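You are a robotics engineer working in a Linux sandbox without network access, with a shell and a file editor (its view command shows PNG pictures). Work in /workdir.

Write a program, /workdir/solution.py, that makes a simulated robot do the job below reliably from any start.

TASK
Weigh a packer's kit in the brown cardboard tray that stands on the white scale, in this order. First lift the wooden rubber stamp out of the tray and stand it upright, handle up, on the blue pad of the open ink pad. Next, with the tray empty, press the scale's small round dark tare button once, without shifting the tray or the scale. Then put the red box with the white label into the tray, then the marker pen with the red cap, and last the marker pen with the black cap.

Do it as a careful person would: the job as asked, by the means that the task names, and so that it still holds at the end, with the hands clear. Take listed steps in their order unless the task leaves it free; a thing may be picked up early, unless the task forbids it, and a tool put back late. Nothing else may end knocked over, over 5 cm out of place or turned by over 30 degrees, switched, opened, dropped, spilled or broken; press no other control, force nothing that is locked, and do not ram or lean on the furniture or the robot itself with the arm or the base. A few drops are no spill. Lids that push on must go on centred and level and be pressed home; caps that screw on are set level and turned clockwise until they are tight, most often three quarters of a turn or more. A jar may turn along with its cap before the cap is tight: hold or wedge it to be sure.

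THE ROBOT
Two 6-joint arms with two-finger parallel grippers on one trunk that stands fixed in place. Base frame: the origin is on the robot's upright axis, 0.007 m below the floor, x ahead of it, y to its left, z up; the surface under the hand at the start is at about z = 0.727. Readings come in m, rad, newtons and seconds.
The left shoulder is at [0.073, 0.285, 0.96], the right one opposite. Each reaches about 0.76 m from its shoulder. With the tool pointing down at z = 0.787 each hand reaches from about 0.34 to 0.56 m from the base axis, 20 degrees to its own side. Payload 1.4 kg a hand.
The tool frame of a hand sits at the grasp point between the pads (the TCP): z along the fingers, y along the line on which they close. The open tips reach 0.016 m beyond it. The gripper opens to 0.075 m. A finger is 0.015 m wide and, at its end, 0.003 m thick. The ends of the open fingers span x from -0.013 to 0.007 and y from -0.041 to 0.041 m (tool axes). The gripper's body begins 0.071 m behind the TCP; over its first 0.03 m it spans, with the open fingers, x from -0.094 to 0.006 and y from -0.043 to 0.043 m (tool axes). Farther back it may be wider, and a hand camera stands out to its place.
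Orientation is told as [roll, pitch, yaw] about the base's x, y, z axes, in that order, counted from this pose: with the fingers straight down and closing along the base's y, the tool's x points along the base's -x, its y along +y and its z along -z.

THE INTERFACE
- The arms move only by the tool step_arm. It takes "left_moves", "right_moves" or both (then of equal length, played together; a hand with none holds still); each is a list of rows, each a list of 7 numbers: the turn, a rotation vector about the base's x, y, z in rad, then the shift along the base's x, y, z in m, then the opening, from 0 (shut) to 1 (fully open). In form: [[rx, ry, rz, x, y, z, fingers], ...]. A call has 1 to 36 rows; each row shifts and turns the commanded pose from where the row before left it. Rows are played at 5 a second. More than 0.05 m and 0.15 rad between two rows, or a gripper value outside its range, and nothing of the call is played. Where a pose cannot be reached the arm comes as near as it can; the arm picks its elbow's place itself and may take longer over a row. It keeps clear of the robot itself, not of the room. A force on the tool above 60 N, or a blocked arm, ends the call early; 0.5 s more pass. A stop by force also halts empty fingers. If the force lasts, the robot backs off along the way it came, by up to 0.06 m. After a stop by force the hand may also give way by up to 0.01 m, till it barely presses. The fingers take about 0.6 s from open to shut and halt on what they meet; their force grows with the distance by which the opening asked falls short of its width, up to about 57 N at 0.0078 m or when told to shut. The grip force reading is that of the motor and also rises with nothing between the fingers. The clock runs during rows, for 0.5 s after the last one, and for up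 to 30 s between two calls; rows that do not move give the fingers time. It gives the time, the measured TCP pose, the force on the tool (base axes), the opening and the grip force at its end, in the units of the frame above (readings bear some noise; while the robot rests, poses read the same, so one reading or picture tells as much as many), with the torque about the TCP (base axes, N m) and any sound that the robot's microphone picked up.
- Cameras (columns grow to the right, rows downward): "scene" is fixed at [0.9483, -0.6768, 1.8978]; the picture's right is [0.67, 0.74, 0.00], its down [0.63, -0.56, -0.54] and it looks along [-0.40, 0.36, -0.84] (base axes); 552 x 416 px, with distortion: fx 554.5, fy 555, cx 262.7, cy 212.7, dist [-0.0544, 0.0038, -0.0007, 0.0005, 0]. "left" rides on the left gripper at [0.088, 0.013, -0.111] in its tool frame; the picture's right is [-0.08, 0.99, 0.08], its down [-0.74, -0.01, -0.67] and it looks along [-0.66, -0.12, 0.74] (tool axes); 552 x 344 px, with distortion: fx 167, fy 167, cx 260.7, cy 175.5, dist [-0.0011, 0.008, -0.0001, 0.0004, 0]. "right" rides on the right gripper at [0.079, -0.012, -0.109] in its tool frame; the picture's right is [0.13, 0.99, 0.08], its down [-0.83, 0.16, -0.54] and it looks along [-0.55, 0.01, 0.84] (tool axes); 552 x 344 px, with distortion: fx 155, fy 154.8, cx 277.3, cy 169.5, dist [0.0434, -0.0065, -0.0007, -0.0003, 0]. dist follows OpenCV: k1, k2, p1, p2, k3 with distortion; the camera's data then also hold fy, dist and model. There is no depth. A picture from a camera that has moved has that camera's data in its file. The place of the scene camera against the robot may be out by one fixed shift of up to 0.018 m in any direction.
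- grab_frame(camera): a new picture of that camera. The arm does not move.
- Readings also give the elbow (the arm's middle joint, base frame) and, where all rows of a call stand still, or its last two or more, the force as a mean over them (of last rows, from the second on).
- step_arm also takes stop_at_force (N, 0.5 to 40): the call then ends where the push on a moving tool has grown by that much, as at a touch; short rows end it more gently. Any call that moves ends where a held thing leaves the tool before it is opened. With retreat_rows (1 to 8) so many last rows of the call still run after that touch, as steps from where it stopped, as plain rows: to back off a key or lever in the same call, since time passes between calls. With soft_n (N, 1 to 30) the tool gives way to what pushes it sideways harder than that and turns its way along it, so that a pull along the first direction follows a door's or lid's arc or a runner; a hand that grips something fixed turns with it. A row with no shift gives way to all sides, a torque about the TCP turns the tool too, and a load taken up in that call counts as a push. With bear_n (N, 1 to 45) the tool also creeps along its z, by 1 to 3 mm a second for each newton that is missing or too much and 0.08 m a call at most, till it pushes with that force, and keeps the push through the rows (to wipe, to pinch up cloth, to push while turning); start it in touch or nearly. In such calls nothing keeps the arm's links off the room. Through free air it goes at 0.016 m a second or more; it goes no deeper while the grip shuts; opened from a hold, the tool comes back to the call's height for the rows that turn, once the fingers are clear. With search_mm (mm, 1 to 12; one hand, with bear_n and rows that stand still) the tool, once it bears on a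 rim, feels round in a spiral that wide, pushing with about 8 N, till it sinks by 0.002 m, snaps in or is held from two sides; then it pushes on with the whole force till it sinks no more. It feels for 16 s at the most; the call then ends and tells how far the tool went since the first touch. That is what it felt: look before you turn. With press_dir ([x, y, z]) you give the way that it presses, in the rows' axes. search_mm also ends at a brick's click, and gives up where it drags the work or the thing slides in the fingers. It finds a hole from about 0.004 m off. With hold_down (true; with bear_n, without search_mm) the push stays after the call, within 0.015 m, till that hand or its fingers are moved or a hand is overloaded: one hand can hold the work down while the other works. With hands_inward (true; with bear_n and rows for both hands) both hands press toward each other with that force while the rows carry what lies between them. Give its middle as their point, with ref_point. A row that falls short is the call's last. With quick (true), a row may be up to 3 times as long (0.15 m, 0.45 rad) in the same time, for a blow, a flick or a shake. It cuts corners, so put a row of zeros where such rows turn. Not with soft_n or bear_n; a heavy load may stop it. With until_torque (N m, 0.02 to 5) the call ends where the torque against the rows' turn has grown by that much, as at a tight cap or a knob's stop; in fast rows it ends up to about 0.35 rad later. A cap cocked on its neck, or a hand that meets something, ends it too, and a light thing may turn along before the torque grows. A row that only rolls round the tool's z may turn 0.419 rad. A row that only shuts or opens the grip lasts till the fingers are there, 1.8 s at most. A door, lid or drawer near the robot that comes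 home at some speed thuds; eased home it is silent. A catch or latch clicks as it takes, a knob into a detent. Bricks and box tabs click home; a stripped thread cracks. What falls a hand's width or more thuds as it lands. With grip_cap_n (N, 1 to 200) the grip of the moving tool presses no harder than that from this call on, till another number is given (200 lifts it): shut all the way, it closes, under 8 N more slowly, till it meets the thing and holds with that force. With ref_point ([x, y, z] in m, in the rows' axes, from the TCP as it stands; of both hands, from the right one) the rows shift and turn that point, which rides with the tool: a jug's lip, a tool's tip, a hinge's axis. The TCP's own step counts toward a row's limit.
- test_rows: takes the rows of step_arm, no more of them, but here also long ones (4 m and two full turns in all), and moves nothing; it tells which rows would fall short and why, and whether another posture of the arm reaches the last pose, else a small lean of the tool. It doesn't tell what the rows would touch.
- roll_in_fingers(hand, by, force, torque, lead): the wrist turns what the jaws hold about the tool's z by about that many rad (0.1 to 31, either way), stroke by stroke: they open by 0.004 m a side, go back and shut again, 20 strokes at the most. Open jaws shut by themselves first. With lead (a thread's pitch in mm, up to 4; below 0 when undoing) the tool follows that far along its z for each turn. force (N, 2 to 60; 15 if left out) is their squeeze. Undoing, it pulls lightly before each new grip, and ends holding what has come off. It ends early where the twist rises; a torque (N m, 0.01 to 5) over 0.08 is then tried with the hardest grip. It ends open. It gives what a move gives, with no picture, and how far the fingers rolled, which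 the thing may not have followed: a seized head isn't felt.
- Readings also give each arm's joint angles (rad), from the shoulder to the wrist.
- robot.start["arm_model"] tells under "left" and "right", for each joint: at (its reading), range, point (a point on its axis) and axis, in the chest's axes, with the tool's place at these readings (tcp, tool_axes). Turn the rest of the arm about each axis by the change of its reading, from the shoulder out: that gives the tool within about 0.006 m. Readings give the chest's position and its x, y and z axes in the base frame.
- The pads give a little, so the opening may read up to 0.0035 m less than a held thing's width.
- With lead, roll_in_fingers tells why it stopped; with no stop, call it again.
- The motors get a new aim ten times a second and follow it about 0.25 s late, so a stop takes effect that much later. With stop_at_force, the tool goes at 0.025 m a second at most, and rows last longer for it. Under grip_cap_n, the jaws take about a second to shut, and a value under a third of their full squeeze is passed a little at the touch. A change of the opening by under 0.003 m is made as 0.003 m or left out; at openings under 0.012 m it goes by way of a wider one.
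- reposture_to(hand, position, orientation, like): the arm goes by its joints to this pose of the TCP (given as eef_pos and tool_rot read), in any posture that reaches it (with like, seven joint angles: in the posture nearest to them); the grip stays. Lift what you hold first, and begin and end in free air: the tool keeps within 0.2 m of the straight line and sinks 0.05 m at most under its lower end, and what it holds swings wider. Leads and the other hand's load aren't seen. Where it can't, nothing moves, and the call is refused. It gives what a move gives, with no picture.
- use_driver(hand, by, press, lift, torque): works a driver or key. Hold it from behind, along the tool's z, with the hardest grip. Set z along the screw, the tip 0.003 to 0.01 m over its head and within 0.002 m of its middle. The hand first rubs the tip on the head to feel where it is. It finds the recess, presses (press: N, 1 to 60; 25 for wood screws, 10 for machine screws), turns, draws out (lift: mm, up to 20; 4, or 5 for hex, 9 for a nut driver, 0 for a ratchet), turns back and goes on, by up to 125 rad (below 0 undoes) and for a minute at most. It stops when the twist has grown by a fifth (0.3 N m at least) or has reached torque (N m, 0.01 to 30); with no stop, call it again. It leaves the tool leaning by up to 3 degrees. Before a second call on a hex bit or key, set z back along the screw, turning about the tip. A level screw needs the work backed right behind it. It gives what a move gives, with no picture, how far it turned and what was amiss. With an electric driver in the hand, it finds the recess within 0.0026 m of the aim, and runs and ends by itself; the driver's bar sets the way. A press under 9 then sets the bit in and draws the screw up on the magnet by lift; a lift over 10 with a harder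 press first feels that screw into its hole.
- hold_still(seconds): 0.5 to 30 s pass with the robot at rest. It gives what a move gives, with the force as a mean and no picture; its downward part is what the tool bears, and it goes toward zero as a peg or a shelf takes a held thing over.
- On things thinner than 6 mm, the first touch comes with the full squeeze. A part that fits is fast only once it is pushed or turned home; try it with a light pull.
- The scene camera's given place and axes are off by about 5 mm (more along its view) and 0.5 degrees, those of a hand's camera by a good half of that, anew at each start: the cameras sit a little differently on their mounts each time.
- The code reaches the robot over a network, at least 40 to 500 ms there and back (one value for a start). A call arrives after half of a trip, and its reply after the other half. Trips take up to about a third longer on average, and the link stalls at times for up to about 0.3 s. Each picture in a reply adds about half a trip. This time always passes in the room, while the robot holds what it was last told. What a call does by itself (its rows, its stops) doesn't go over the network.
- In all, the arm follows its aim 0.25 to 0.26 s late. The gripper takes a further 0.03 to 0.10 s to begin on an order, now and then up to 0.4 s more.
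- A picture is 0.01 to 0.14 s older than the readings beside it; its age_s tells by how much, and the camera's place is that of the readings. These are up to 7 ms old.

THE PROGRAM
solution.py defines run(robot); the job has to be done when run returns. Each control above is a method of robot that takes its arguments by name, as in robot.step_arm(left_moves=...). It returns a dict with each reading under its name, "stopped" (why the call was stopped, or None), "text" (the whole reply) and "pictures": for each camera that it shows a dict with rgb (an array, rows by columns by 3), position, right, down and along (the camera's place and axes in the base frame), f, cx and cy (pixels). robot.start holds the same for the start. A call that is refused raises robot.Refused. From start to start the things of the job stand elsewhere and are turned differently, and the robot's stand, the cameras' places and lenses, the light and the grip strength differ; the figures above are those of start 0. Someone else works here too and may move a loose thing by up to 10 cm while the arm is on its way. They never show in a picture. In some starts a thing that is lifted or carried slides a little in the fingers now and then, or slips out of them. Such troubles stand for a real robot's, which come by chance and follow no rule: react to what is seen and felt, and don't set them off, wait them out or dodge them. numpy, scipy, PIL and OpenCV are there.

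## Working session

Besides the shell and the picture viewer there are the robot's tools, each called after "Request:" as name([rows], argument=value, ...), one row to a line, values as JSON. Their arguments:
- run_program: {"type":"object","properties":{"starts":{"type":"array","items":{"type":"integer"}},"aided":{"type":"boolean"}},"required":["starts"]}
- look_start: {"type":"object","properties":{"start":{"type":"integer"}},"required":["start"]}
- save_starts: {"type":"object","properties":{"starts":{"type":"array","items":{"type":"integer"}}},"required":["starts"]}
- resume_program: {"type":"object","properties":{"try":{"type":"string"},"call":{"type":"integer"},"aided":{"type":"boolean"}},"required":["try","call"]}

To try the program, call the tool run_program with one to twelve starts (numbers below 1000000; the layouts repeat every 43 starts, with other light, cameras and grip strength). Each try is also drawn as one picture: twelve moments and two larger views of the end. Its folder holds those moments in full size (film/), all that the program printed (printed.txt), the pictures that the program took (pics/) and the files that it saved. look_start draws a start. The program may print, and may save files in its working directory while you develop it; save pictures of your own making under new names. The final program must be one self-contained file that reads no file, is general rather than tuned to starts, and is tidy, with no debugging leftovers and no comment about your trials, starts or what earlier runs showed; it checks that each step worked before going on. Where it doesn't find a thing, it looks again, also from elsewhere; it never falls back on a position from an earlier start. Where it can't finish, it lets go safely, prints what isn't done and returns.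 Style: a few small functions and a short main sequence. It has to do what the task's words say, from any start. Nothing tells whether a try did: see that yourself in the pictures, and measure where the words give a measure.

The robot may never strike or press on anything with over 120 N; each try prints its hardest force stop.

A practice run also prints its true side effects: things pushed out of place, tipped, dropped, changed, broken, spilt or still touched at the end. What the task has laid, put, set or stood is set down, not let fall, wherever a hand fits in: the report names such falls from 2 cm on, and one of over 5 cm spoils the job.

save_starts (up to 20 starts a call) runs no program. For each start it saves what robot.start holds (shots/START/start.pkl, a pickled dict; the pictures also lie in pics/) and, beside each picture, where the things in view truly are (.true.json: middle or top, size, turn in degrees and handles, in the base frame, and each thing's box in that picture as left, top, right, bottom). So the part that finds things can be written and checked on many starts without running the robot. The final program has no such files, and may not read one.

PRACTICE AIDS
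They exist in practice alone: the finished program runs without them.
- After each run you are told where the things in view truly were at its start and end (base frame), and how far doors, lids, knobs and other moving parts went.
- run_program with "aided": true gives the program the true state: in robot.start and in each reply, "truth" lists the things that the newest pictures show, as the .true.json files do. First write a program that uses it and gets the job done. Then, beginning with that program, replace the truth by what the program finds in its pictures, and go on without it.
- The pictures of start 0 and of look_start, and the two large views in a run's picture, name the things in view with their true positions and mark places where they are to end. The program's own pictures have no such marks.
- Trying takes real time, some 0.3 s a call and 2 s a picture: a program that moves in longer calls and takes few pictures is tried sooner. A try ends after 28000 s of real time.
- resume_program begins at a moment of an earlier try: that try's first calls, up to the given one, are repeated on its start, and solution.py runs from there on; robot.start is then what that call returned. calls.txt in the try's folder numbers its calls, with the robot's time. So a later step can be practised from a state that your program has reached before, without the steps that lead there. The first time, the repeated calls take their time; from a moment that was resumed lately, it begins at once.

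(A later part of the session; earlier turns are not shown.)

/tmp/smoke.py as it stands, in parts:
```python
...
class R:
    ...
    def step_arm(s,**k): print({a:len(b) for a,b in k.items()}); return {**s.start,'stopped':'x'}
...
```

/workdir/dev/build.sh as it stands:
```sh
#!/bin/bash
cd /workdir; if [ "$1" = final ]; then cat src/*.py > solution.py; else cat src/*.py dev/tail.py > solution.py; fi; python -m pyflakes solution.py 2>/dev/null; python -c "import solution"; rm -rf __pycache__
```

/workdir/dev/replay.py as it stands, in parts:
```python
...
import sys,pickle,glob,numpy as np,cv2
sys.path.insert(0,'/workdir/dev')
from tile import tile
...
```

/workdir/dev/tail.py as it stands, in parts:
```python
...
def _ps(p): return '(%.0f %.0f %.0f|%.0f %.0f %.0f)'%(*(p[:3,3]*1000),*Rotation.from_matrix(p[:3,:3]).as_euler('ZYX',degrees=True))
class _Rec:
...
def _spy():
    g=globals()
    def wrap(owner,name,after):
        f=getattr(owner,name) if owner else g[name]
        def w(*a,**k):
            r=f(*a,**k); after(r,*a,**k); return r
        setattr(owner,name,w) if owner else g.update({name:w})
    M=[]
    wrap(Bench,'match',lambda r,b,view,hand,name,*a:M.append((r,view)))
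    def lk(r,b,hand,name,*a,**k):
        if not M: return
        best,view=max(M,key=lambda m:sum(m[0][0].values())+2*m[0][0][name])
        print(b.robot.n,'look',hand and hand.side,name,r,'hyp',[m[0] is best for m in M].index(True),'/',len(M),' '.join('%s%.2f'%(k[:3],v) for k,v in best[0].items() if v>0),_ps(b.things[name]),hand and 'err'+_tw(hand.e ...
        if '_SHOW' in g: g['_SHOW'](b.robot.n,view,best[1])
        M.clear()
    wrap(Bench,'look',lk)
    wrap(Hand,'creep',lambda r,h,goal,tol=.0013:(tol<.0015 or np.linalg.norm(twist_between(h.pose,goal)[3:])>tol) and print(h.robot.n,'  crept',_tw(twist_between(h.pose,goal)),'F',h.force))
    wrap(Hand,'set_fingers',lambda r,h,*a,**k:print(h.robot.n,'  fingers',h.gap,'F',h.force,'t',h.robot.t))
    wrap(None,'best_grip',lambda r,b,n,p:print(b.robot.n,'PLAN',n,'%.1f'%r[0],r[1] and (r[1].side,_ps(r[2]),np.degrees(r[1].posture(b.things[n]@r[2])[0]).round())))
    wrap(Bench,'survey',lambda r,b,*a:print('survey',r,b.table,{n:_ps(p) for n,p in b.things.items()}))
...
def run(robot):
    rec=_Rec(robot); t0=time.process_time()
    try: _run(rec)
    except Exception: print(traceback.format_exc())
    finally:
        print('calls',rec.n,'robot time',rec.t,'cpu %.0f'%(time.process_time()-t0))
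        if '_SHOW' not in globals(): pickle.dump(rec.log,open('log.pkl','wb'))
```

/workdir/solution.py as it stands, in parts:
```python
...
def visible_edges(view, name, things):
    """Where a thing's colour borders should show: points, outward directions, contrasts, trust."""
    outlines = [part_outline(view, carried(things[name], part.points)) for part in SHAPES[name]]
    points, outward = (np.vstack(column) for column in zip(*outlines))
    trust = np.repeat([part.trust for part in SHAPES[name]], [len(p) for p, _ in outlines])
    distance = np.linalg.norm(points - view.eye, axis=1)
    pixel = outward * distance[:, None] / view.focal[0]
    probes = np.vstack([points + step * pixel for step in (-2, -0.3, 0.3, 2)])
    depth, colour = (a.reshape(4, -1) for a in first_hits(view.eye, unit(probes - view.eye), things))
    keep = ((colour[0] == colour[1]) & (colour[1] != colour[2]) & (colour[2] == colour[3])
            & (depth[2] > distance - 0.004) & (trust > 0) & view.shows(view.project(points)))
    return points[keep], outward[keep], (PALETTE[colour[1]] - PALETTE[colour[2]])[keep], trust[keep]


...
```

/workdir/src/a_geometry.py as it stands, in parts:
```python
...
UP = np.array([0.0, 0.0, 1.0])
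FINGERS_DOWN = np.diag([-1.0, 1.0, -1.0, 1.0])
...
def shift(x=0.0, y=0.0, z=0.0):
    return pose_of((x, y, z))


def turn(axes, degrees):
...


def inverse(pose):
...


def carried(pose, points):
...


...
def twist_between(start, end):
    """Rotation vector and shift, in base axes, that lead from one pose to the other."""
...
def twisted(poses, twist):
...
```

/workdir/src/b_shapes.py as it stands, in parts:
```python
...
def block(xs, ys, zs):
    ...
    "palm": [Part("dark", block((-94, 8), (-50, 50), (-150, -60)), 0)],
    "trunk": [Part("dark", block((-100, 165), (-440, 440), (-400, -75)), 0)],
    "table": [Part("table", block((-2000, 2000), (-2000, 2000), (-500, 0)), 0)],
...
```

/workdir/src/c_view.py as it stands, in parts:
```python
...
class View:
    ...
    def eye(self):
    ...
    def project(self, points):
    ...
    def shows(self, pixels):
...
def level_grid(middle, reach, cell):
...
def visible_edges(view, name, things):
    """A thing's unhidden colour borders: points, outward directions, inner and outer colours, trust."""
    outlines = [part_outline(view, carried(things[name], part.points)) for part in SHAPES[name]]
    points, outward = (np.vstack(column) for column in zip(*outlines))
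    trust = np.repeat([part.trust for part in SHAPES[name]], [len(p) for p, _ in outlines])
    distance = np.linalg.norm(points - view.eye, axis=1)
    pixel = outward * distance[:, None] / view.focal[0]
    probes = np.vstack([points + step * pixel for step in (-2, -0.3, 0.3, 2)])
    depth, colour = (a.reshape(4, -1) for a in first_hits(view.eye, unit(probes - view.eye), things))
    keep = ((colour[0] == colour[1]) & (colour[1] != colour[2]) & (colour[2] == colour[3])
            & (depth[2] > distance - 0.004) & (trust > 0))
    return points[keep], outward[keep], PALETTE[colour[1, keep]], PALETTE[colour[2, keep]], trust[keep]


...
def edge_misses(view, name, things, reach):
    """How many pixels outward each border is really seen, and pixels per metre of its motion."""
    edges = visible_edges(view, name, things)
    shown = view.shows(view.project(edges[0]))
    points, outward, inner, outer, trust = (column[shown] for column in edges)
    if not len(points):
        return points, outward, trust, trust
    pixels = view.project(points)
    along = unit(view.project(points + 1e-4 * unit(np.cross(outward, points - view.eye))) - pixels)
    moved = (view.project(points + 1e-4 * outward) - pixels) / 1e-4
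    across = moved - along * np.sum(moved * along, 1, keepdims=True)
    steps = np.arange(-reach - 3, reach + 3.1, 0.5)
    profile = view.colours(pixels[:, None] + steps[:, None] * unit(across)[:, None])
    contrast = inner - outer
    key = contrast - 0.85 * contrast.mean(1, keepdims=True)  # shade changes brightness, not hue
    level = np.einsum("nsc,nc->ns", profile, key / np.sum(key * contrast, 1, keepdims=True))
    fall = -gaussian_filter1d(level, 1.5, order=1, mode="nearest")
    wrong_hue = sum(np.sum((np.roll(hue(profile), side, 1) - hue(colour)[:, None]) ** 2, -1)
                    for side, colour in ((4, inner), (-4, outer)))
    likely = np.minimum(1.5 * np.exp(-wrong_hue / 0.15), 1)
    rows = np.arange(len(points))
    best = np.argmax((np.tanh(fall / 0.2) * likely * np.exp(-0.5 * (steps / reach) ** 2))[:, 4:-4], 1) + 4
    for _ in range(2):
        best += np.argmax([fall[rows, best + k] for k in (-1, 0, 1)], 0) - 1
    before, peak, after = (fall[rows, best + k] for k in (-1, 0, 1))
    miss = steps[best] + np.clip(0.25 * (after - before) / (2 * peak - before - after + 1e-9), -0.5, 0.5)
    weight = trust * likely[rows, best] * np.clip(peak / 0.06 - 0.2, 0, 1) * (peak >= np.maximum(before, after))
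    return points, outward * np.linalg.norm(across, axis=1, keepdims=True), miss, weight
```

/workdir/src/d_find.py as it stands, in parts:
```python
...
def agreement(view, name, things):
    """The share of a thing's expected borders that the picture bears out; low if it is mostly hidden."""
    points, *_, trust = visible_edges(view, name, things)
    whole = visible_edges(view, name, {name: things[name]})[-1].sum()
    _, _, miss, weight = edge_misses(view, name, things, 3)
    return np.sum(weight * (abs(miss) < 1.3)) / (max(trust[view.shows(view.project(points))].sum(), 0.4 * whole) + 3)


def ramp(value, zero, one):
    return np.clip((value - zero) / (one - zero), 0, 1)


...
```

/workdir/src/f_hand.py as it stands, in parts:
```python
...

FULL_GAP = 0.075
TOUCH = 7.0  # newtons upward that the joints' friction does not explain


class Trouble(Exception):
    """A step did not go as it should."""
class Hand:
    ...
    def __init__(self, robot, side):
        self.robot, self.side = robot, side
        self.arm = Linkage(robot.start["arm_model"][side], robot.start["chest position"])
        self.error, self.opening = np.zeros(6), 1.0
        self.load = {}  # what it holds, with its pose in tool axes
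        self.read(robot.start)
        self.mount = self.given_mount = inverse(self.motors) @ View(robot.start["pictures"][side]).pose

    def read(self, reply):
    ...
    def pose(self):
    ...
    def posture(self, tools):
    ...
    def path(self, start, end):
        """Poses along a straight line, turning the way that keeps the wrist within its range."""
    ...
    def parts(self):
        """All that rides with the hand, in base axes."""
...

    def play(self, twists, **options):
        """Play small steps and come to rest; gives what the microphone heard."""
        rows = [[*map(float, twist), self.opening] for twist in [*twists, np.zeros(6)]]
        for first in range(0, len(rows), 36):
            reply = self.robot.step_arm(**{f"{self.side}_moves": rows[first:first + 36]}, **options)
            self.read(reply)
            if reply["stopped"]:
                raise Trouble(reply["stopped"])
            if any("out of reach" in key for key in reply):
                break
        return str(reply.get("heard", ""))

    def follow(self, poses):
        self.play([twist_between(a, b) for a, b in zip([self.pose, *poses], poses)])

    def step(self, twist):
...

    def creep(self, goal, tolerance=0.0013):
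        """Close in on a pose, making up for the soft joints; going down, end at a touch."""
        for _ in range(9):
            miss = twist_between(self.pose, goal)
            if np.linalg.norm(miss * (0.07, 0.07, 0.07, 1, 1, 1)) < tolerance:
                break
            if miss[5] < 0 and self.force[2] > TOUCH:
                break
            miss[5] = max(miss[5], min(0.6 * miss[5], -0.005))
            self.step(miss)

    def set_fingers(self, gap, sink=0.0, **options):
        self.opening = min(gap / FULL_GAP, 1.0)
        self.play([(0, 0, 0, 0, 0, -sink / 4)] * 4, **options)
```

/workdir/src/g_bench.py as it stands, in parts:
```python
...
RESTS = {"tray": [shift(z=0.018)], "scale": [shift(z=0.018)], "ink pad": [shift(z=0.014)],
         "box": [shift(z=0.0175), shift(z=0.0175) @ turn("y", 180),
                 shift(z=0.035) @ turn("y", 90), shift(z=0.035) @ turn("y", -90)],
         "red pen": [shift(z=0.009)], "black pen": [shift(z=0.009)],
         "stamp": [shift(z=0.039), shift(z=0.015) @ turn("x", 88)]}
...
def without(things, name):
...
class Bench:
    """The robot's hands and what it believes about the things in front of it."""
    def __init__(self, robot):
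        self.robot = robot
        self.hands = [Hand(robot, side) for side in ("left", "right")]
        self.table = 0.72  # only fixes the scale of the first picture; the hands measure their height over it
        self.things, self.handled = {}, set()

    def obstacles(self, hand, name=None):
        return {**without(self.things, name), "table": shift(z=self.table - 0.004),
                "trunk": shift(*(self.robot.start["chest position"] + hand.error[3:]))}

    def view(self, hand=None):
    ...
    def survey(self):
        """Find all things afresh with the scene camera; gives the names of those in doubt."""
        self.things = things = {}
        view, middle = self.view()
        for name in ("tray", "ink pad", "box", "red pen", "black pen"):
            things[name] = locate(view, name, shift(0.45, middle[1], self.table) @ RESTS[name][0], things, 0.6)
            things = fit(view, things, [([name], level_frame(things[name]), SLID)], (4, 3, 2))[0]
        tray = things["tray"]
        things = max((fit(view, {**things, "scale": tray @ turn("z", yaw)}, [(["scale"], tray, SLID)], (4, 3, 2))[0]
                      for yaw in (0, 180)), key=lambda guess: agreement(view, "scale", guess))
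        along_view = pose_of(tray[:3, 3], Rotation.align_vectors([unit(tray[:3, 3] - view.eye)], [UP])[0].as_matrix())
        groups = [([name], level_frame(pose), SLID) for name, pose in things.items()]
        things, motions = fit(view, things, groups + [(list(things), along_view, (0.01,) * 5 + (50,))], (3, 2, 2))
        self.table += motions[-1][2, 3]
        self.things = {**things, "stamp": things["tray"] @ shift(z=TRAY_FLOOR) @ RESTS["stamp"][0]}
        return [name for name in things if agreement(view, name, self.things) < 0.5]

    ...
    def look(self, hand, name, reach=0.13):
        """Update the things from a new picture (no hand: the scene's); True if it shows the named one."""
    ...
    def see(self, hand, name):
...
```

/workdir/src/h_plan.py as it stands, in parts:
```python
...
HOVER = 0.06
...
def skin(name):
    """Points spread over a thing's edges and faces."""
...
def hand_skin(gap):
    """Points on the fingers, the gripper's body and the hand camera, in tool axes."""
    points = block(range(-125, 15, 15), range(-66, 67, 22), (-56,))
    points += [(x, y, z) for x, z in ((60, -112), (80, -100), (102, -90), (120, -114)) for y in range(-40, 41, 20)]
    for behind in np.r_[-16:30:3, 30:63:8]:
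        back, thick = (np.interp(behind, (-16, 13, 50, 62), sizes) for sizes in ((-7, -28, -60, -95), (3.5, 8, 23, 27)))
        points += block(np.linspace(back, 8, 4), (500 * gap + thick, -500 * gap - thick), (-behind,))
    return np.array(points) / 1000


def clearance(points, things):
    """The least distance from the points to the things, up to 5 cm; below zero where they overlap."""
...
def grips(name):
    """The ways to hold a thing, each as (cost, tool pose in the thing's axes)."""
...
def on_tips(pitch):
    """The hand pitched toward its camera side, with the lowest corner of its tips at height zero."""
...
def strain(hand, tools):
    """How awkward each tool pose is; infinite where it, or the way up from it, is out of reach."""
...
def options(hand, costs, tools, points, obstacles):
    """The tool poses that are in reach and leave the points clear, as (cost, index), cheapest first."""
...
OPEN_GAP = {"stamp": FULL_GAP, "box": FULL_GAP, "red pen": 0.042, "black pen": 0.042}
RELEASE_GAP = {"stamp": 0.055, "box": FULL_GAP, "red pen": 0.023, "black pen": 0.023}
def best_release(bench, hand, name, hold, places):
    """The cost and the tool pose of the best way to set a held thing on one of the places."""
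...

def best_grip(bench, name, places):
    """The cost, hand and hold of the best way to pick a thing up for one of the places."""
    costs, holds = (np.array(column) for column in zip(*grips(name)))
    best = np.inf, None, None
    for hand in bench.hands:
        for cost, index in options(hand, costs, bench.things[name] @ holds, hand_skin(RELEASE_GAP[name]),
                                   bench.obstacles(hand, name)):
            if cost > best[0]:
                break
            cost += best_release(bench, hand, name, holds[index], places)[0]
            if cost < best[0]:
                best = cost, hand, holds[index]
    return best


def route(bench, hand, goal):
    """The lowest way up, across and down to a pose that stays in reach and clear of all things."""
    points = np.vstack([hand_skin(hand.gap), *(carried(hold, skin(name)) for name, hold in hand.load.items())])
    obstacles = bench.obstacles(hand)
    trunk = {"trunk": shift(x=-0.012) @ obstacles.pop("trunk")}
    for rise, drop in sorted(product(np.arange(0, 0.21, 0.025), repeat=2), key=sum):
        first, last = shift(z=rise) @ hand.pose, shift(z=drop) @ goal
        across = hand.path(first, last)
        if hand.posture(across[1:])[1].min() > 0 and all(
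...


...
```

```bash
cd /workdir && python - <<'E'
def sub(p,a,b,n=1):
    s=open(p).read(); assert a in s,(p,a); open(p,'w').write(s.replace(a,b))
def between(p,a,b,new):
    s=open(p).read(); i=s.index(a); j=s.index(b,i) if b else len(s); open(p,'w').write(s[:i]+new+s[j:])
open('dev/ed.py','w').write('''def sub(p,a,b):
    p='/workdir/'+p; s=open(p).read(); assert a in s,(p,a); open(p,'w').write(s.replace(a,b))
def between(p,a,b,new):
    p='/workdir/'+p; s=open(p).read(); i=s.index(a); j=s.index(b,i) if b else len(s); open(p,'w').write(s[:i]+new+s[j:])
''')
sub('src/c_view.py','''& (depth[2] > distance - 0.004) & (trust > 0))''','''& (depth[2] > distance - 0.004) & (trust > 0) & view.shows(view.project(points)))''')
sub('src/c_view.py','''    edges = visible_edges(view, name, things)
    shown = view.shows(view.project(edges[0]))
    points, outward, inner, outer, trust = (column[shown] for column in edges)
''','''    points, outward, inner, outer, trust = visible_edges(view, name, things)
''')
between('src/d_find.py','    points, *_, trust = visible','def ramp','''    shown, whole = (visible_edges(view, name, present)[-1].sum() for present in (things, {name: things[name]}))
    _, _, miss, weight = edge_misses(view, name, things, 3)
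    return np.sum(weight * (abs(miss) < 1.3)) / (max(shown, 0.45 * whole) + 3)


''')
between('src/f_hand.py','    def play(self','    def follow','''    def take_up_play(self, motors, twist):
        """Lengthen a step by what friction swallows in the joints that it reverses."""
        joints = self.arm.posture(np.array([motors, *(twisted(motors, 1e-4 * nudge) for nudge in np.eye(6))]))[2]
        gearing = (joints[1:] - joints[0]).T / 1e-4
        change = gearing @ twist
        extra = np.clip(np.sign(change) * PLAY - self.wound, -2 * abs(change), 2 * abs(change))
        self.wound = np.clip(self.wound + change + extra, -PLAY, PLAY)
        return twist + np.linalg.pinv(gearing, 1e-3) @ extra

    def play(self, twists, **options):
        """Play small steps and come to rest; gives what the microphone heard."""
        rows, motors = [], self.motors
        for twist in np.array([*twists, np.zeros(6)]):
            rows.append([*self.take_up_play(motors, twist).tolist(), self.opening])
            motors = twisted(motors, twist)
        for first in range(0, len(rows), 36):
            reply = self.robot.step_arm(**{f"{self.side}_moves": rows[first:first + 36]}, **options)
            self.read(reply)
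            if reply["stopped"] or self.lost_load():
                raise Trouble(reply["stopped"] or "the load has slipped out of the fingers")
            if any("out of reach" in key for key in reply):
                break
        return str(reply.get("heard", ""))

    def lost_load(self):
        return any(self.gap < WIDTH[name] - 0.01 for name in self.load)

''')
between('src/f_hand.py','    def creep','    def set_fingers','''    def creep(self, goal, tolerance=0.0015, leeway=0.0015):
        """Close in on a pose, within a tolerance sideways and a leeway in height; end at a touch below."""
        for _ in range(9):
            miss = twist_between(self.pose, goal)
            arrived = np.linalg.norm(miss[:5] * (0.06, 0.06, 0.06, 1, 1)) < tolerance and abs(miss[5]) < leeway
            if arrived or miss[5] < 0 and self.force[2] > TOUCH:
                break
            miss[5] = max(miss[5], min(0.6 * miss[5], -4 * leeway))
            self.step(miss)

''')
sub('src/f_hand.py','self.error, self.opening = np.zeros(6), 1.0','self.error, self.wound, self.opening = np.zeros(6), np.zeros(6), 1.0')
sub('src/f_hand.py','FULL_GAP = 0.075\n','''FULL_GAP = 0.075
WIDTH = {"stamp": 0.032, "box": 0.035, "red pen": 0.018, "black pen": 0.018}  # where it is thinnest to hold
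PLAY = np.radians([0.17, 0.65, 0.25, 0.12, 0.2, 0.17])  # how far each joint trails its command
''')
sub('src/b_shapes.py','block((-100, 165)','block((-100, 160)')
sub('src/h_plan.py','((60, -112), (80, -100), (102, -90), (120, -114))','((60, -110), (80, -98), (104, -86), (108, -125))')
sub('src/g_bench.py','self.table - 0.004','self.table - 0.005')
sub('src/h_plan.py','''bench.things[name] @ holds, hand_skin(RELEASE_GAP[name]),''','''bench.things[name] @ holds, hand_skin(max(RELEASE_GAP[name], 0.028)),''')
sub('src/g_bench.py','''        self.table += motions[-1][2, 3]
''','''        self.table += motions[-1][2, 3]
        self.known_top = ConvexHull([pose[:2, 3] for pose in things.values()]).equations
''')
open('src/h_plan.py','a').write('''

def places_on_table(bench, name):
    """Free spots among the things, from where a thing can be taken again with a better grip."""
    now = {**bench.things, **bench.active.parts()}[name]
    spots = level_grid(np.array([*now[:2, 3], bench.table]), 0.4, 0.04).reshape(-1, 3)
    spots = spots[(spots[:, :2] @ bench.known_top[:, :2].T + bench.known_top[:, 2]).max(1) < 0.01]
    others, places = without(bench.things, name), []
    for spot, yaw, (unusual, rest) in product(spots, range(0, 360, 30), enumerate(RESTS[name])):
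        stand = shift(*spot) @ turn("z", yaw)
        tools = np.array([stand @ turn("z", flip) @ on_tips(0) for flip in (0, 90, 180, 270)])
        cost = min(np.sort(strain(hand, tools))[1] + 5 * np.linalg.norm(bench.things["tray"][:3, 3] - hand.arm.origin)
                   for hand in bench.hands)
        if np.isfinite(cost) and clearance(carried(stand @ rest, skin(name)), others) > 0.03:
            places.append((cost + 8 * bool(unusual) + 5 * np.linalg.norm(spot - now[:3, 3]), stand @ rest))
    return places
''')
E
cat > src/i_job.py <<'E'


# ---------------------------------------------------------------- the steps of the job

SQUEEZE = {"stamp": 25, "box": 15, "red pen": 20, "black pen": 20}
TRIES = 7


def park(bench, hand):
    rest = shift(0.29, 0.46 if hand.side == "left" else -0.46, bench.table + 0.25) @ FINGERS_DOWN
    if np.linalg.norm((rest - hand.pose)[:3, 3]) > 0.05:
        hand.follow(route(bench, hand, rest))


def travel(bench, hand, goal):
    for other in bench.hands:
        if other is not hand:
            park(bench, other)
    bench.active = hand
    hand.follow(route(bench, hand, goal))
    hand.creep(goal, 0.01, 0.015)


def hover_over(bench, name, places):
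    """Bring the best hand over a thing, choosing again if the thing turns out to lie elsewhere."""
    for _ in range(4):
        planned = bench.things[name]
        hand, hold = best_grip(bench, name, places(bench, name)) or best_grip(bench, name, places_on_table(bench, name)) or (None, None)
        if hand is None:
            raise Trouble(f"no hand can take the {name}")
        hand.opening = 1.0
        travel(bench, hand, shift(z=HOVER + 0.02) @ planned @ hold)
        bench.see(hand, name)
        change = abs(twist_between(planned, bench.things[name]))
        if change[:3].max() < 0.2 and change[3:].max() < 0.02 and np.isfinite(strain(hand, bench.things[name] @ hold)):
            return hand, hold
    raise Trouble(f"the {name} does not stay in place")


def straddle(hand, grasp):
    """The box barely fits: lower one finger beside it, lean on it, then bring the other one down."""
    tip = shift(0, FULL_GAP / 2, 0.016)
    tilted = grasp @ tip @ turn("x", 11) @ inverse(tip)
    outward = grasp[:3, 1]
    hand.creep(shift(*(0.006 * outward + 0.025 * UP)) @ tilted, 0.003, 0.005)
    hand.creep(shift(*(0.006 * outward + 0.005 * UP)) @ tilted, 0.003, 0.002)
    hand.creep(shift(*(-0.005 * outward + 0.005 * UP)) @ tilted, 0.002, 0.002)
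    return shift(*(-0.007 * outward)) @ grasp


def pick(bench, name, places):
    hand, hold = hover_over(bench, name, places)
    hand.opening = OPEN_GAP[name] / FULL_GAP
    hand.creep(shift(z=0.035) @ bench.things[name] @ hold, 0.004, 0.005)
    bench.see(hand, name)
    grasp = bench.things[name] @ hold
    if np.linalg.norm((grasp - hand.pose)[:2, 3]) > 0.012:
        raise Trouble(f"the {name} has moved")
    sink = max(bench.table + 0.001 - carried(grasp, hand_skin(hand.gap))[:, 2].min(), 0)
    hand.creep(straddle(hand, grasp) if name == "box" else shift(z=sink) @ grasp, 0.002)
    bench.handled.add(name)
    hand.set_fingers(0, sink, grip_cap_n=SQUEEZE[name])
    if abs(hand.gap + 0.002 - np.ptp(skin(name) @ hold[:3, 1])) > 0.005 and abs(hand.gap + 0.002 - WIDTH[name]) > 0.005:
        raise Trouble(f"the fingers missed the {name}")
    hand.load = {name: inverse(hand.pose) @ bench.things.pop(name)}
    hand.load[name][1, 3] = 0
    hand.step((0, 0, 0, 0, 0, 0.03))
    return hand


def let_go(bench, hand, gap):
    bench.things.update({name: hand.pose @ hold for name, hold in hand.load.items()})
    hand.load = {}
    hand.set_fingers(gap)
    start = hand.pose
    for height in (0.012, 0.03, HOVER):
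        hand.creep(shift(z=height) @ start, 0.008, 0.008)


def put(bench, hand, name, places, support):
    def release_pose():
        cost, tool = best_release(bench, hand, name, inverse(hand.load[name]), places(bench, name))
        if np.isinf(cost):
            raise Trouble(f"the {name} cannot be set down as it is held")
        return tool

    travel(bench, hand, shift(z=HOVER + 0.01) @ release_pose())
    for height in (0.054, 0.034, 0.015):
        bench.see(hand, support)
        goal = release_pose()
        if np.linalg.norm((goal - hand.pose)[:2, 3]) > 0.025:
            travel(bench, hand, shift(z=HOVER + 0.01) @ goal)
        hand.creep(shift(z=height) @ goal, 0.002, 0.004)
    bench.see(hand, support)
    hand.creep(shift(z=-0.002) @ release_pose(), 0.002)
    let_go(bench, hand, RELEASE_GAP[name])


def free_hand(bench):
    """Set down on the table whatever the working hand still holds, and lift the hand clear."""
    hand = bench.active
    if hand.load and not hand.lost_load():
        (name, hold), = hand.load.items()
        goal = best_release(bench, hand, name, inverse(hold), places_on_table(bench, name))[1]
        travel(bench, hand, shift(z=0.03) @ goal)
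        bench.look(hand, "tray")
        hand.creep(shift(z=-0.002) @ goal @ hold @ inverse(hand.load[name]), 0.003)
    let_go(bench, hand, hand.gap + 0.015)


def find(bench, name):
    """Look for a thing from the working hand, then from the scene camera, then from straight above."""
    if bench.look(bench.active, name):
        return
    for hand in bench.hands:
        park(bench, hand)
    if not bench.look(None, name, 0.5):
        raise Trouble(f"the {name} is not to be seen")


def has_arrived(bench, name, support):
    local = inverse(bench.things[support]) @ bench.things[name]
    extent = abs(carried(local, skin(name))).max(0)
    if support == "ink pad":
        return local[2, 2] > 0.98 and (extent < (0.05, 0.031, 0.088)).all()
    return (extent[:2] < (0.076, 0.066)).all() and local[2, 3] < 0.052


def bring(bench, name, places, support):
    """Take a thing to its place and see that it is there, trying again after a miss or a slip."""
    for attempt in range(TRIES):
        try:
            put(bench, pick(bench, name, places), name, places, support)
        except Trouble as trouble:
            print(f"{name}: {trouble}")
            free_hand(bench)
        find(bench, name)
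        if has_arrived(bench, name, support):
            return
    raise Trouble(f"the {name} is not on the {support}")


def press_tare(bench):
    """Press the button with shut fingers, a little deeper each time, until it clicks."""
    costs, tips = zip(*[(abs(pitch) / 15 + abs(side) / 8, shift(-0.056, 0.112, 0.002) @ turn("ZX", (yaw, side)) @ on_tips(pitch))
                        for yaw, side, pitch in product(range(0, 360, 15), (0, -10, 10, -20, 20), (0, 15, 30))])
    spread = np.vstack([hand_skin(0.016) + (x, 0, 0) for x in (-0.008, 0.008)])
    choices = [(*next(options(hand, costs, shift(z=0.01) @ bench.things["scale"] @ tips, spread,
                              bench.obstacles(hand)), (np.inf, 0)), hand) for hand in bench.hands]
    cost, index, hand = min(choices, key=lambda choice: choice[0])
    if np.isinf(cost):
        raise Trouble("no hand reaches the tare button")
    hand.opening = 1.0
    travel(bench, hand, shift(z=HOVER + 0.02) @ bench.things["scale"] @ tips[index])
    bench.see(hand, "scale")
    hand.set_fingers(0, grip_cap_n=10)
    hand.creep(shift(z=0.025) @ bench.things["scale"] @ tips[index], 0.003, 0.005)
    bench.see(hand, "scale")
    hand.creep(shift(z=0.005) @ bench.things["scale"] @ tips[index])
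    clicked = False
    for _ in range(16):
        clicked = "click" in hand.step((0, 0, 0, 0, 0, -0.002))
        if clicked or hand.force[2] > 2 * TOUCH:
            break
    hand.creep(shift(z=HOVER) @ hand.pose, 0.01, 0.01)
    if not clicked:
        raise Trouble("the tare button did not click")


def run(robot):
    bench = Bench(robot)
    bench.survey()
    for hand in bench.hands:
        bench.look(hand, "tray")
    bring(bench, "stamp", places_on_pad, "ink pad")
    press_tare(bench)
    bring(bench, "box", places_by_wall, "tray")
    bring(bench, "red pen", places_beside_box, "tray")
    bring(bench, "black pen", places_beside_box, "tray")
    for hand in bench.hands:
        park(bench, hand)
E
python - <<'E'
import sys; sys.path.insert(0,'/workdir/dev')
from ed import *
between('src/h_plan.py','def best_grip','def route','''def best_grip(bench, name, places):
    """The hand and hold that best serve to pick a thing up for one of the places, if there are any."""
    costs, holds = (np.array(column) for column in zip(*grips(name)))
    least, best = np.inf, None
    for hand in bench.hands:
        for cost, index in options(hand, costs, bench.things[name] @ holds, hand_skin(max(RELEASE_GAP[name], 0.028)),
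                                   bench.obstacles(hand, name)):
            if cost > least:
                break
            cost += best_release(bench, hand, name, holds[index], places)[0]
            if cost < least:
                least, best = cost, (hand, holds[index])
    return best


''')
sub('src/g_bench.py','''        self.table = 0.72''','''        self.active = self.hands[0]
        self.table = 0.72''')
sub('dev/tail.py',"""'%.1f'%r[0],r[1] and (r[1].side,_ps(r[2]),np.degrees(r[1].posture(b.things[n]@r[2])[0]).round())""","""r and (r[0].side,_ps(r[1]),np.degrees(r[0].posture(b.things[n]@r[1])[0]).round())""")
sub('dev/tail.py',"""lambda r,h,goal,tol=.0013:(tol<.0015 or np.linalg.norm(twist_between(h.pose,goal)[3:])>tol)""","""lambda r,h,goal,tol=.0015,lee=.0015:(lee<.0016 or np.linalg.norm(twist_between(h.pose,goal)[3:])>tol+lee)""")
sub('dev/tail.py',"""    rec=_Rec(robot); t0=time.process_time()
""","""    rec=_Rec(robot); t0=time.process_time()
    if '_SHOW' not in globals():
        import builtins; F=open('trace.txt','w',buffering=1)
        def pr(*a):
            builtins.print(*a,file=F)
            if isinstance(a[0],str) and not a[0].startswith(('survey','   !')): builtins.print(' '.join(map(str,a))[-300:])
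        globals()['print']=pr
""")
E
dev/build.sh; cd /tmp; OMP_NUM_THREADS=1 python smoke.py 1
```

```text
{'right_moves': 23}
stamp: x
{'left_moves': 5}
n.py", line 483, in set_fingers
    self.play([(0, 0, 0, 0, 0, -sink / 4)] * 4, **options)
    ~~~~~~~~~^^^^^^^^^^^^^^^^^^^^^^^^^^^^^^^^^^^^^^^^^^^^^
  File "/workdir/solution.py", line 456, in play
    raise Trouble(reply["stopped"] or "the load has slipped out of the fingers")
solution.Trouble: x

calls 5 robot time 0.0 cpu 2
```

Request:
run_program(starts=[0,1,2,3,4,5,6,8])

```text
start 0: the program ran to its end; ended at 94 s after 55 calls; force stops 0; side effects: none; picture: runs/010_start0/film.png
truly, at the start (base frame, m): rubber stamp middle [0.422, -0.249, 0.788], turned 85.0 degrees; ink pad top [0.493, -0.004, 0.741], turned 35.0 degrees; packing scale tare button middle [0.306, -0.295, 0.746], slid to -0.0 (shut 0.0, open 0.002); sealed box of zip bags middle [0.337, -0.469, 0.744], turned -38.0 degrees; packing tray middle [0.422, -0.249, 0.77], turned 85.0 degrees; marker pen middle [0.61, -0.459, 0.736], turned 92.0 degrees; marker pen middle [0.675, -0.068, 0.736], turned -72.0 degrees; packing scale middle [0.396, -0.247, 0.736], turned -95.0 degrees; ink pad middle [0.472, 0.026, 0.735], turned 35.0 degrees
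truly, at the end (base frame, m): rubber stamp middle [0.494, -0.004, 0.78], turned 34.0 degrees; ink pad top [0.493, -0.004, 0.741], turned 35.0 degrees; packing scale tare button middle [0.306, -0.295, 0.746], slid to -0.0 (shut 0.0, open 0.002); sealed box of zip bags middle [0.337, -0.469, 0.744], turned -38.0 degrees; packing tray middle [0.423, -0.248, 0.77], turned 86.0 degrees; marker pen middle [0.61, -0.459, 0.736], turned 92.0 degrees; marker pen middle [0.675, -0.068, 0.736], turned -72.0 degrees; packing scale middle [0.396, -0.247, 0.736], turned -95.0 degrees; ink pad middle [0.472, 0.026, 0.735], turned 35.0 degrees
truly, parts that move: packing scale tare button slides from 0 (shut) to 2 (open) mm: -0 at the start, -0 to 0.7 on the way, -0 at the end
"solution.py", line 984, in run
    try: _run(rec)
         ~~~~^^^^^
  File "solution.py", line 933, in run
    press_tare(bench)
    ~~~~~~~~~~^^^^^^^
  File "solution.py", line 924, in press_tare
    raise Trouble("the tare button did not click")
<run_path>.Trouble: the tare button did not click

calls 55 robot time 94.2 cpu 10

start 1: the program ran to its end; ended at 347 s after 181 calls; force stops 0; side effects: none; picture: runs/010_start1/film.png
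truly, at the start (base frame, m): rubber stamp middle [0.35, 0.04, 0.787], turned 81.0 degrees; ink pad top [0.322, 0.231, 0.74], turned -102.0 degrees; packing scale tare button middle [0.23, 0.004, 0.745], slid to -0.0 (shut 0.0, open 0.002); sealed box of zip bags middle [0.335, -0.133, 0.743], turned 133.0 degrees; packing tray middle [0.35, 0.04, 0.769], turned 81.0 degrees; marker pen middle [0.544, -0.2, 0.735], turned -151.0 degrees; marker pen middle [0.503, 0.216, 0.735], turned -113.0 degrees; ink pad middle [0.357, 0.223, 0.734], turned -102.0 degrees; packing scale middle [0.324, 0.044, 0.735], turned -99.0 degrees
truly, at the end (base frame, m): rubber stamp middle [0.324, 0.23, 0.779], turned 78.0 degrees; ink pad top [0.322, 0.231, 0.74], turned -102.0 degrees; packing scale tare button middle [0.23, 0.004, 0.745], slid to -0.0 (shut 0.0, open 0.002); sealed box of zip bags middle [0.334, 0.044, 0.765], turned 172.0 degrees; packing tray middle [0.349, 0.04, 0.769], turned 82.0 degrees; marker pen middle [0.377, 0.035, 0.756], turned -97.0 degrees; marker pen middle [0.396, 0.033, 0.756], turned 83.0 degrees; ink pad middle [0.357, 0.223, 0.734], turned -102.0 degrees; wooden bench dog middle [0.655, -0.497, 0.749], turned 95.0 degrees
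truly, parts that move: packing scale tare button slides from 0 (shut) to 2 (open) mm: -0 at the start, -0 to 1.3 on the way, -0 at the end
box: the box has moved
red pen: the right hand's camera does not show the tray
e_box, "tray")
    ~~~~~^^^^^^^^^^^^^^^^^^^^^^^^^^^^^^^^^^^^^^^^^^^^^^^
  File "solution.py", line 894, in bring
    find(bench, name)
    ~~~~^^^^^^^^^^^^^
  File "solution.py", line 875, in find
    raise Trouble(f"the {name} is not to be seen")
<run_path>.Trouble: the black pen is not to be seen

calls 181 robot time 346.4 cpu 45

start 2: the program ran to its end; ended at 317 s after 155 calls; force stops 0; side effects: bag box broken; picture: runs/010_start2/film.png
truly, at the start (base frame, m): rubber stamp middle [0.34, 0.005, 0.779], turned 101.0 degrees; ink pad top [0.285, 0.239, 0.732], turned 90.0 degrees; packing scale tare button middle [0.24, -0.07, 0.737], slid to -0.0 (shut 0.0, open 0.002); sealed box of zip bags middle [0.326, -0.212, 0.736], turned -92.0 degrees; packing tray middle [0.34, 0.005, 0.761], turned 101.0 degrees; marker pen middle [0.645, -0.18, 0.727], turned -100.0 degrees; marker pen middle [0.438, 0.267, 0.727], turned -138.0 degrees; packing scale middle [0.315, 0.0, 0.727], turned -79.0 degrees; ink pad middle [0.249, 0.239, 0.726], turned 90.0 degrees
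truly, at the end (base frame, m): rubber stamp middle [0.286, 0.238, 0.771], turned 91.0 degrees; ink pad top [0.286, 0.239, 0.732], turned 90.0 degrees; packing scale tare button middle [0.24, -0.07, 0.737], slid to -0.0 (shut 0.0, open 0.002); sealed box of zip bags middle [0.317, -0.324, 0.736], turned -92.0 degrees; packing tray middle [0.34, 0.005, 0.761], turned 101.0 degrees; marker pen middle [0.645, -0.18, 0.727], turned -100.0 degrees; marker pen middle [0.438, 0.267, 0.727], turned -138.0 degrees; packing scale middle [0.315, 0.0, 0.727], turned -79.0 degrees; ink pad middle [0.25, 0.239, 0.726], turned 90.0 degrees; wooden bench dog middle [0.673, -0.537, 0.741], turned 96.0 degrees
truly, parts that move: packing scale tare button slides from 0 (shut) to 2 (open) mm: -0 at the start, -0 to 0.8 on the way, -0 at the end
box: the fingers missed the box
box: the fingers missed the box
box: the fingers missed the box
box: the box has moved
box: the box has moved
box: the fingers missed the box
box: the fingers missed the box

         ~~~~^^^^^
  File "solution.py", line 934, in run
    bring(bench, "box", places_by_wall, "tray")
    ~~~~~^^^^^^^^^^^^^^^^^^^^^^^^^^^^^^^^^^^^^^
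  File "solution.py", line 897, in bring
    raise Trouble(f"the {name} is not on the {support}")
<run_path>.Trouble: the box is not on the tray

calls 155 robot time 316.0 cpu 70

start 3: the program ran to its end; ended at 91 s after 56 calls; force stops 0; side effects: none; picture: runs/010_start3/film.png
truly, at the start (base frame, m): rubber stamp middle [0.383, 0.04, 0.772], turned 98.0 degrees; ink pad top [0.305, 0.244, 0.725], turned -13.0 degrees; packing scale tare button middle [0.28, -0.031, 0.73], slid to -0.0 (shut 0.0, open 0.002); sealed box of zip bags middle [0.366, -0.219, 0.728], turned 136.0 degrees; packing tray middle [0.383, 0.04, 0.754], turned 98.0 degrees; marker pen middle [0.574, -0.187, 0.72], turned 158.0 degrees; marker pen middle [0.488, 0.357, 0.72], turned -15.0 degrees; ink pad middle [0.313, 0.279, 0.719], turned -13.0 degrees; packing scale middle [0.357, 0.036, 0.72], turned -82.0 degrees
truly, at the end (base frame, m): rubber stamp middle [0.307, 0.244, 0.764], turned 167.0 degrees; ink pad top [0.305, 0.244, 0.725], turned -13.0 degrees; packing scale tare button middle [0.28, -0.031, 0.73], slid to -0.0 (shut 0.0, open 0.002); sealed box of zip bags middle [0.366, -0.219, 0.728], turned 136.0 degrees; packing tray middle [0.384, 0.04, 0.754], turned 98.0 degrees; marker pen middle [0.574, -0.187, 0.72], turned 158.0 degrees; marker pen middle [0.488, 0.357, 0.72], turned -15.0 degrees; packing scale middle [0.357, 0.036, 0.72], turned -82.0 degrees; ink pad middle [0.313, 0.279, 0.719], turned -13.0 degrees
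truly, parts that move: packing scale tare button slides from 0 (shut) to 2 (open) mm: -0 at the start, -0 to -0 on the way, -0 at the end
"solution.py", line 984, in run
    try: _run(rec)
         ~~~~^^^^^
  File "solution.py", line 933, in run
    press_tare(bench)
    ~~~~~~~~~~^^^^^^^
  File "solution.py", line 924, in press_tare
    raise Trouble("the tare button did not click")
<run_path>.Trouble: the tare button did not click

calls 56 robot time 91.1 cpu 7

start 4: the program ran to its end; ended at 283 s after 162 calls; force stops 0; side effects: none; picture: runs/010_start4/film.png
truly, at the start (base frame, m): rubber stamp middle [0.458, -0.131, 0.773], turned 111.0 degrees; ink pad top [0.295, 0.134, 0.726], turned -119.0 degrees; packing scale tare button middle [0.373, -0.222, 0.731], slid to -0.0 (shut 0.0, open 0.002); sealed box of zip bags middle [0.452, -0.324, 0.73], turned 49.0 degrees; packing tray middle [0.458, -0.131, 0.755], turned 111.0 degrees; marker pen middle [0.624, -0.207, 0.721], turned 42.0 degrees; marker pen middle [0.689, 0.102, 0.721], turned 130.0 degrees; ink pad middle [0.326, 0.117, 0.72], turned -119.0 degrees; packing scale middle [0.433, -0.14, 0.721], turned -69.0 degrees
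truly, at the end (base frame, m): rubber stamp middle [0.299, 0.136, 0.765], turned 62.0 degrees; ink pad top [0.295, 0.134, 0.726], turned -119.0 degrees; packing scale tare button middle [0.373, -0.222, 0.731], slid to -0.0 (shut 0.0, open 0.002); sealed box of zip bags middle [0.448, -0.132, 0.752], turned 22.0 degrees; packing tray middle [0.463, -0.127, 0.755], turned 112.0 degrees; marker pen middle [0.508, -0.107, 0.743], turned 110.0 degrees; marker pen middle [0.489, -0.115, 0.744], turned 112.0 degrees; ink pad middle [0.326, 0.117, 0.72], turned -119.0 degrees; packing scale middle [0.433, -0.14, 0.721], turned -69.0 degrees
truly, parts that move: packing scale tare button slides from 0 (shut) to 2 (open) mm: -0 at the start, -0 to 1.1 on the way, -0 at the end
e_box, "tray")
    ~~~~~^^^^^^^^^^^^^^^^^^^^^^^^^^^^^^^^^^^^^^^^^^^^^^^
  File "solution.py", line 894, in bring
    find(bench, name)
    ~~~~^^^^^^^^^^^^^
  File "solution.py", line 875, in find
    raise Trouble(f"the {name} is not to be seen")
<run_path>.Trouble: the black pen is not to be seen

calls 162 robot time 282.6 cpu 33

start 5: the program ran to its end; ended at 105 s after 62 calls; force stops 0; side effects: none; picture: runs/010_start5/film.png
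truly, at the start (base frame, m): rubber stamp middle [0.396, 0.027, 0.771], turned 87.0 degrees; ink pad top [0.432, 0.247, 0.724], turned 118.0 degrees; packing scale tare button middle [0.281, -0.022, 0.729], slid to -0.0 (shut 0.0, open 0.002); sealed box of zip bags middle [0.356, -0.237, 0.728], turned 24.0 degrees; packing tray middle [0.396, 0.027, 0.753], turned 87.0 degrees; marker pen middle [0.61, -0.243, 0.719], turned -34.0 degrees; marker pen middle [0.547, 0.345, 0.719], turned 173.0 degrees; packing scale middle [0.37, 0.028, 0.719], turned -93.0 degrees; ink pad middle [0.4, 0.23, 0.718], turned 118.0 degrees
truly, at the end (base frame, m): rubber stamp middle [0.436, 0.247, 0.763], turned 118.0 degrees; ink pad top [0.432, 0.247, 0.724], turned 118.0 degrees; packing scale tare button middle [0.281, -0.022, 0.729], slid to -0.0 (shut 0.0, open 0.002); sealed box of zip bags middle [0.356, -0.237, 0.728], turned 24.0 degrees; packing tray middle [0.396, 0.027, 0.753], turned 87.0 degrees; marker pen middle [0.61, -0.243, 0.719], turned -34.0 degrees; marker pen middle [0.547, 0.345, 0.719], turned 173.0 degrees; packing scale middle [0.37, 0.028, 0.719], turned -93.0 degrees; ink pad middle [0.4, 0.23, 0.718], turned 118.0 degrees
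truly, parts that move: packing scale tare button slides from 0 (shut) to 2 (open) mm: -0 at the start, -0 to -0 on the way, -0 at the end
"solution.py", line 984, in run
    try: _run(rec)
         ~~~~^^^^^
  File "solution.py", line 933, in run
    press_tare(bench)
    ~~~~~~~~~~^^^^^^^
  File "solution.py", line 924, in press_tare
    raise Trouble("the tare button did not click")
<run_path>.Trouble: the tare button did not click

calls 62 robot time 104.5 cpu 9

start 6: the program ran to its end; ended at 160 s after 96 calls; force stops 0; side effects: none; picture: runs/010_start6/film.png
truly, at the start (base frame, m): rubber stamp middle [0.438, -0.108, 0.778], turned 97.0 degrees; ink pad top [0.432, 0.176, 0.731], turned 47.0 degrees; packing scale tare button middle [0.333, -0.177, 0.736], slid to -0.0 (shut 0.0, open 0.002); sealed box of zip bags middle [0.456, -0.385, 0.735], turned 12.0 degrees; packing tray middle [0.438, -0.108, 0.76], turned 97.0 degrees; marker pen middle [0.664, -0.333, 0.726], turned -103.0 degrees; marker pen middle [0.65, 0.101, 0.726], turned -138.0 degrees; packing scale middle [0.412, -0.112, 0.726], turned -83.0 degrees; ink pad middle [0.406, 0.201, 0.725], turned 47.0 degrees
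truly, at the end (base frame, m): rubber stamp middle [0.433, 0.175, 0.77], turned 46.0 degrees; ink pad top [0.432, 0.176, 0.731], turned 47.0 degrees; packing scale tare button middle [0.333, -0.177, 0.736], slid to -0.0 (shut 0.0, open 0.002); sealed box of zip bags middle [0.456, -0.385, 0.735], turned 12.0 degrees; packing tray middle [0.439, -0.108, 0.76], turned 98.0 degrees; marker pen middle [0.664, -0.333, 0.726], turned -103.0 degrees; marker pen middle [0.65, 0.101, 0.726], turned -138.0 degrees; packing scale middle [0.412, -0.112, 0.726], turned -83.0 degrees; ink pad middle [0.406, 0.201, 0.725], turned 47.0 degrees
truly, parts that move: packing scale tare button slides from 0 (shut) to 2 (open) mm: -0 at the start, -0 to -0 on the way, -0 at the end
stamp: the left hand's camera does not show the ink pad
"solution.py", line 984, in run
    try: _run(rec)
         ~~~~^^^^^
  File "solution.py", line 933, in run
    press_tare(bench)
    ~~~~~~~~~~^^^^^^^
  File "solution.py", line 924, in press_tare
    raise Trouble("the tare button did not click")
<run_path>.Trouble: the tare button did not click

calls 96 robot time 159.8 cpu 20

start 8: the program ran to its end; ended at 111 s after 64 calls; force stops 0; side effects: none; picture: runs/010_start8/film.png
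truly, at the start (base frame, m): rubber stamp middle [0.438, 0.05, 0.786], turned 85.0 degrees; ink pad top [0.383, 0.232, 0.739], turned -96.0 degrees; packing scale tare button middle [0.322, 0.004, 0.744], slid to -0.0 (shut 0.0, open 0.002); sealed box of zip bags middle [0.481, -0.216, 0.743], turned -98.0 degrees; packing tray middle [0.438, 0.05, 0.768], turned 85.0 degrees; marker pen middle [0.588, -0.136, 0.734], turned 80.0 degrees; marker pen middle [0.664, 0.171, 0.734], turned -6.0 degrees; ink pad middle [0.419, 0.228, 0.733], turned -96.0 degrees; packing scale middle [0.412, 0.052, 0.734], turned -95.0 degrees
truly, at the end (base frame, m): rubber stamp middle [0.383, 0.233, 0.778], turned 84.0 degrees; ink pad top [0.383, 0.232, 0.739], turned -96.0 degrees; packing scale tare button middle [0.322, 0.004, 0.744], slid to -0.0 (shut 0.0, open 0.002); sealed box of zip bags middle [0.481, -0.216, 0.743], turned -98.0 degrees; packing tray middle [0.439, 0.05, 0.768], turned 86.0 degrees; marker pen middle [0.588, -0.136, 0.734], turned 80.0 degrees; marker pen middle [0.664, 0.171, 0.734], turned -6.0 degrees; packing scale middle [0.412, 0.052, 0.734], turned -95.0 degrees; ink pad middle [0.419, 0.228, 0.733], turned -96.0 degrees; wooden bench dog middle [0.646, -0.581, 0.748], turned 90.0 degrees
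truly, parts that move: packing scale tare button slides from 0 (shut) to 2 (open) mm: -0 at the start, -0 to -0 on the way, -0 at the end
"solution.py", line 984, in run
    try: _run(rec)
         ~~~~^^^^^
  File "solution.py", line 933, in run
    press_tare(bench)
    ~~~~~~~~~~^^^^^^^
  File "solution.py", line 924, in press_tare
    raise Trouble("the tare button did not click")
<run_path>.Trouble: the tare button did not click

calls 64 robot time 111.3 cpu 9
```

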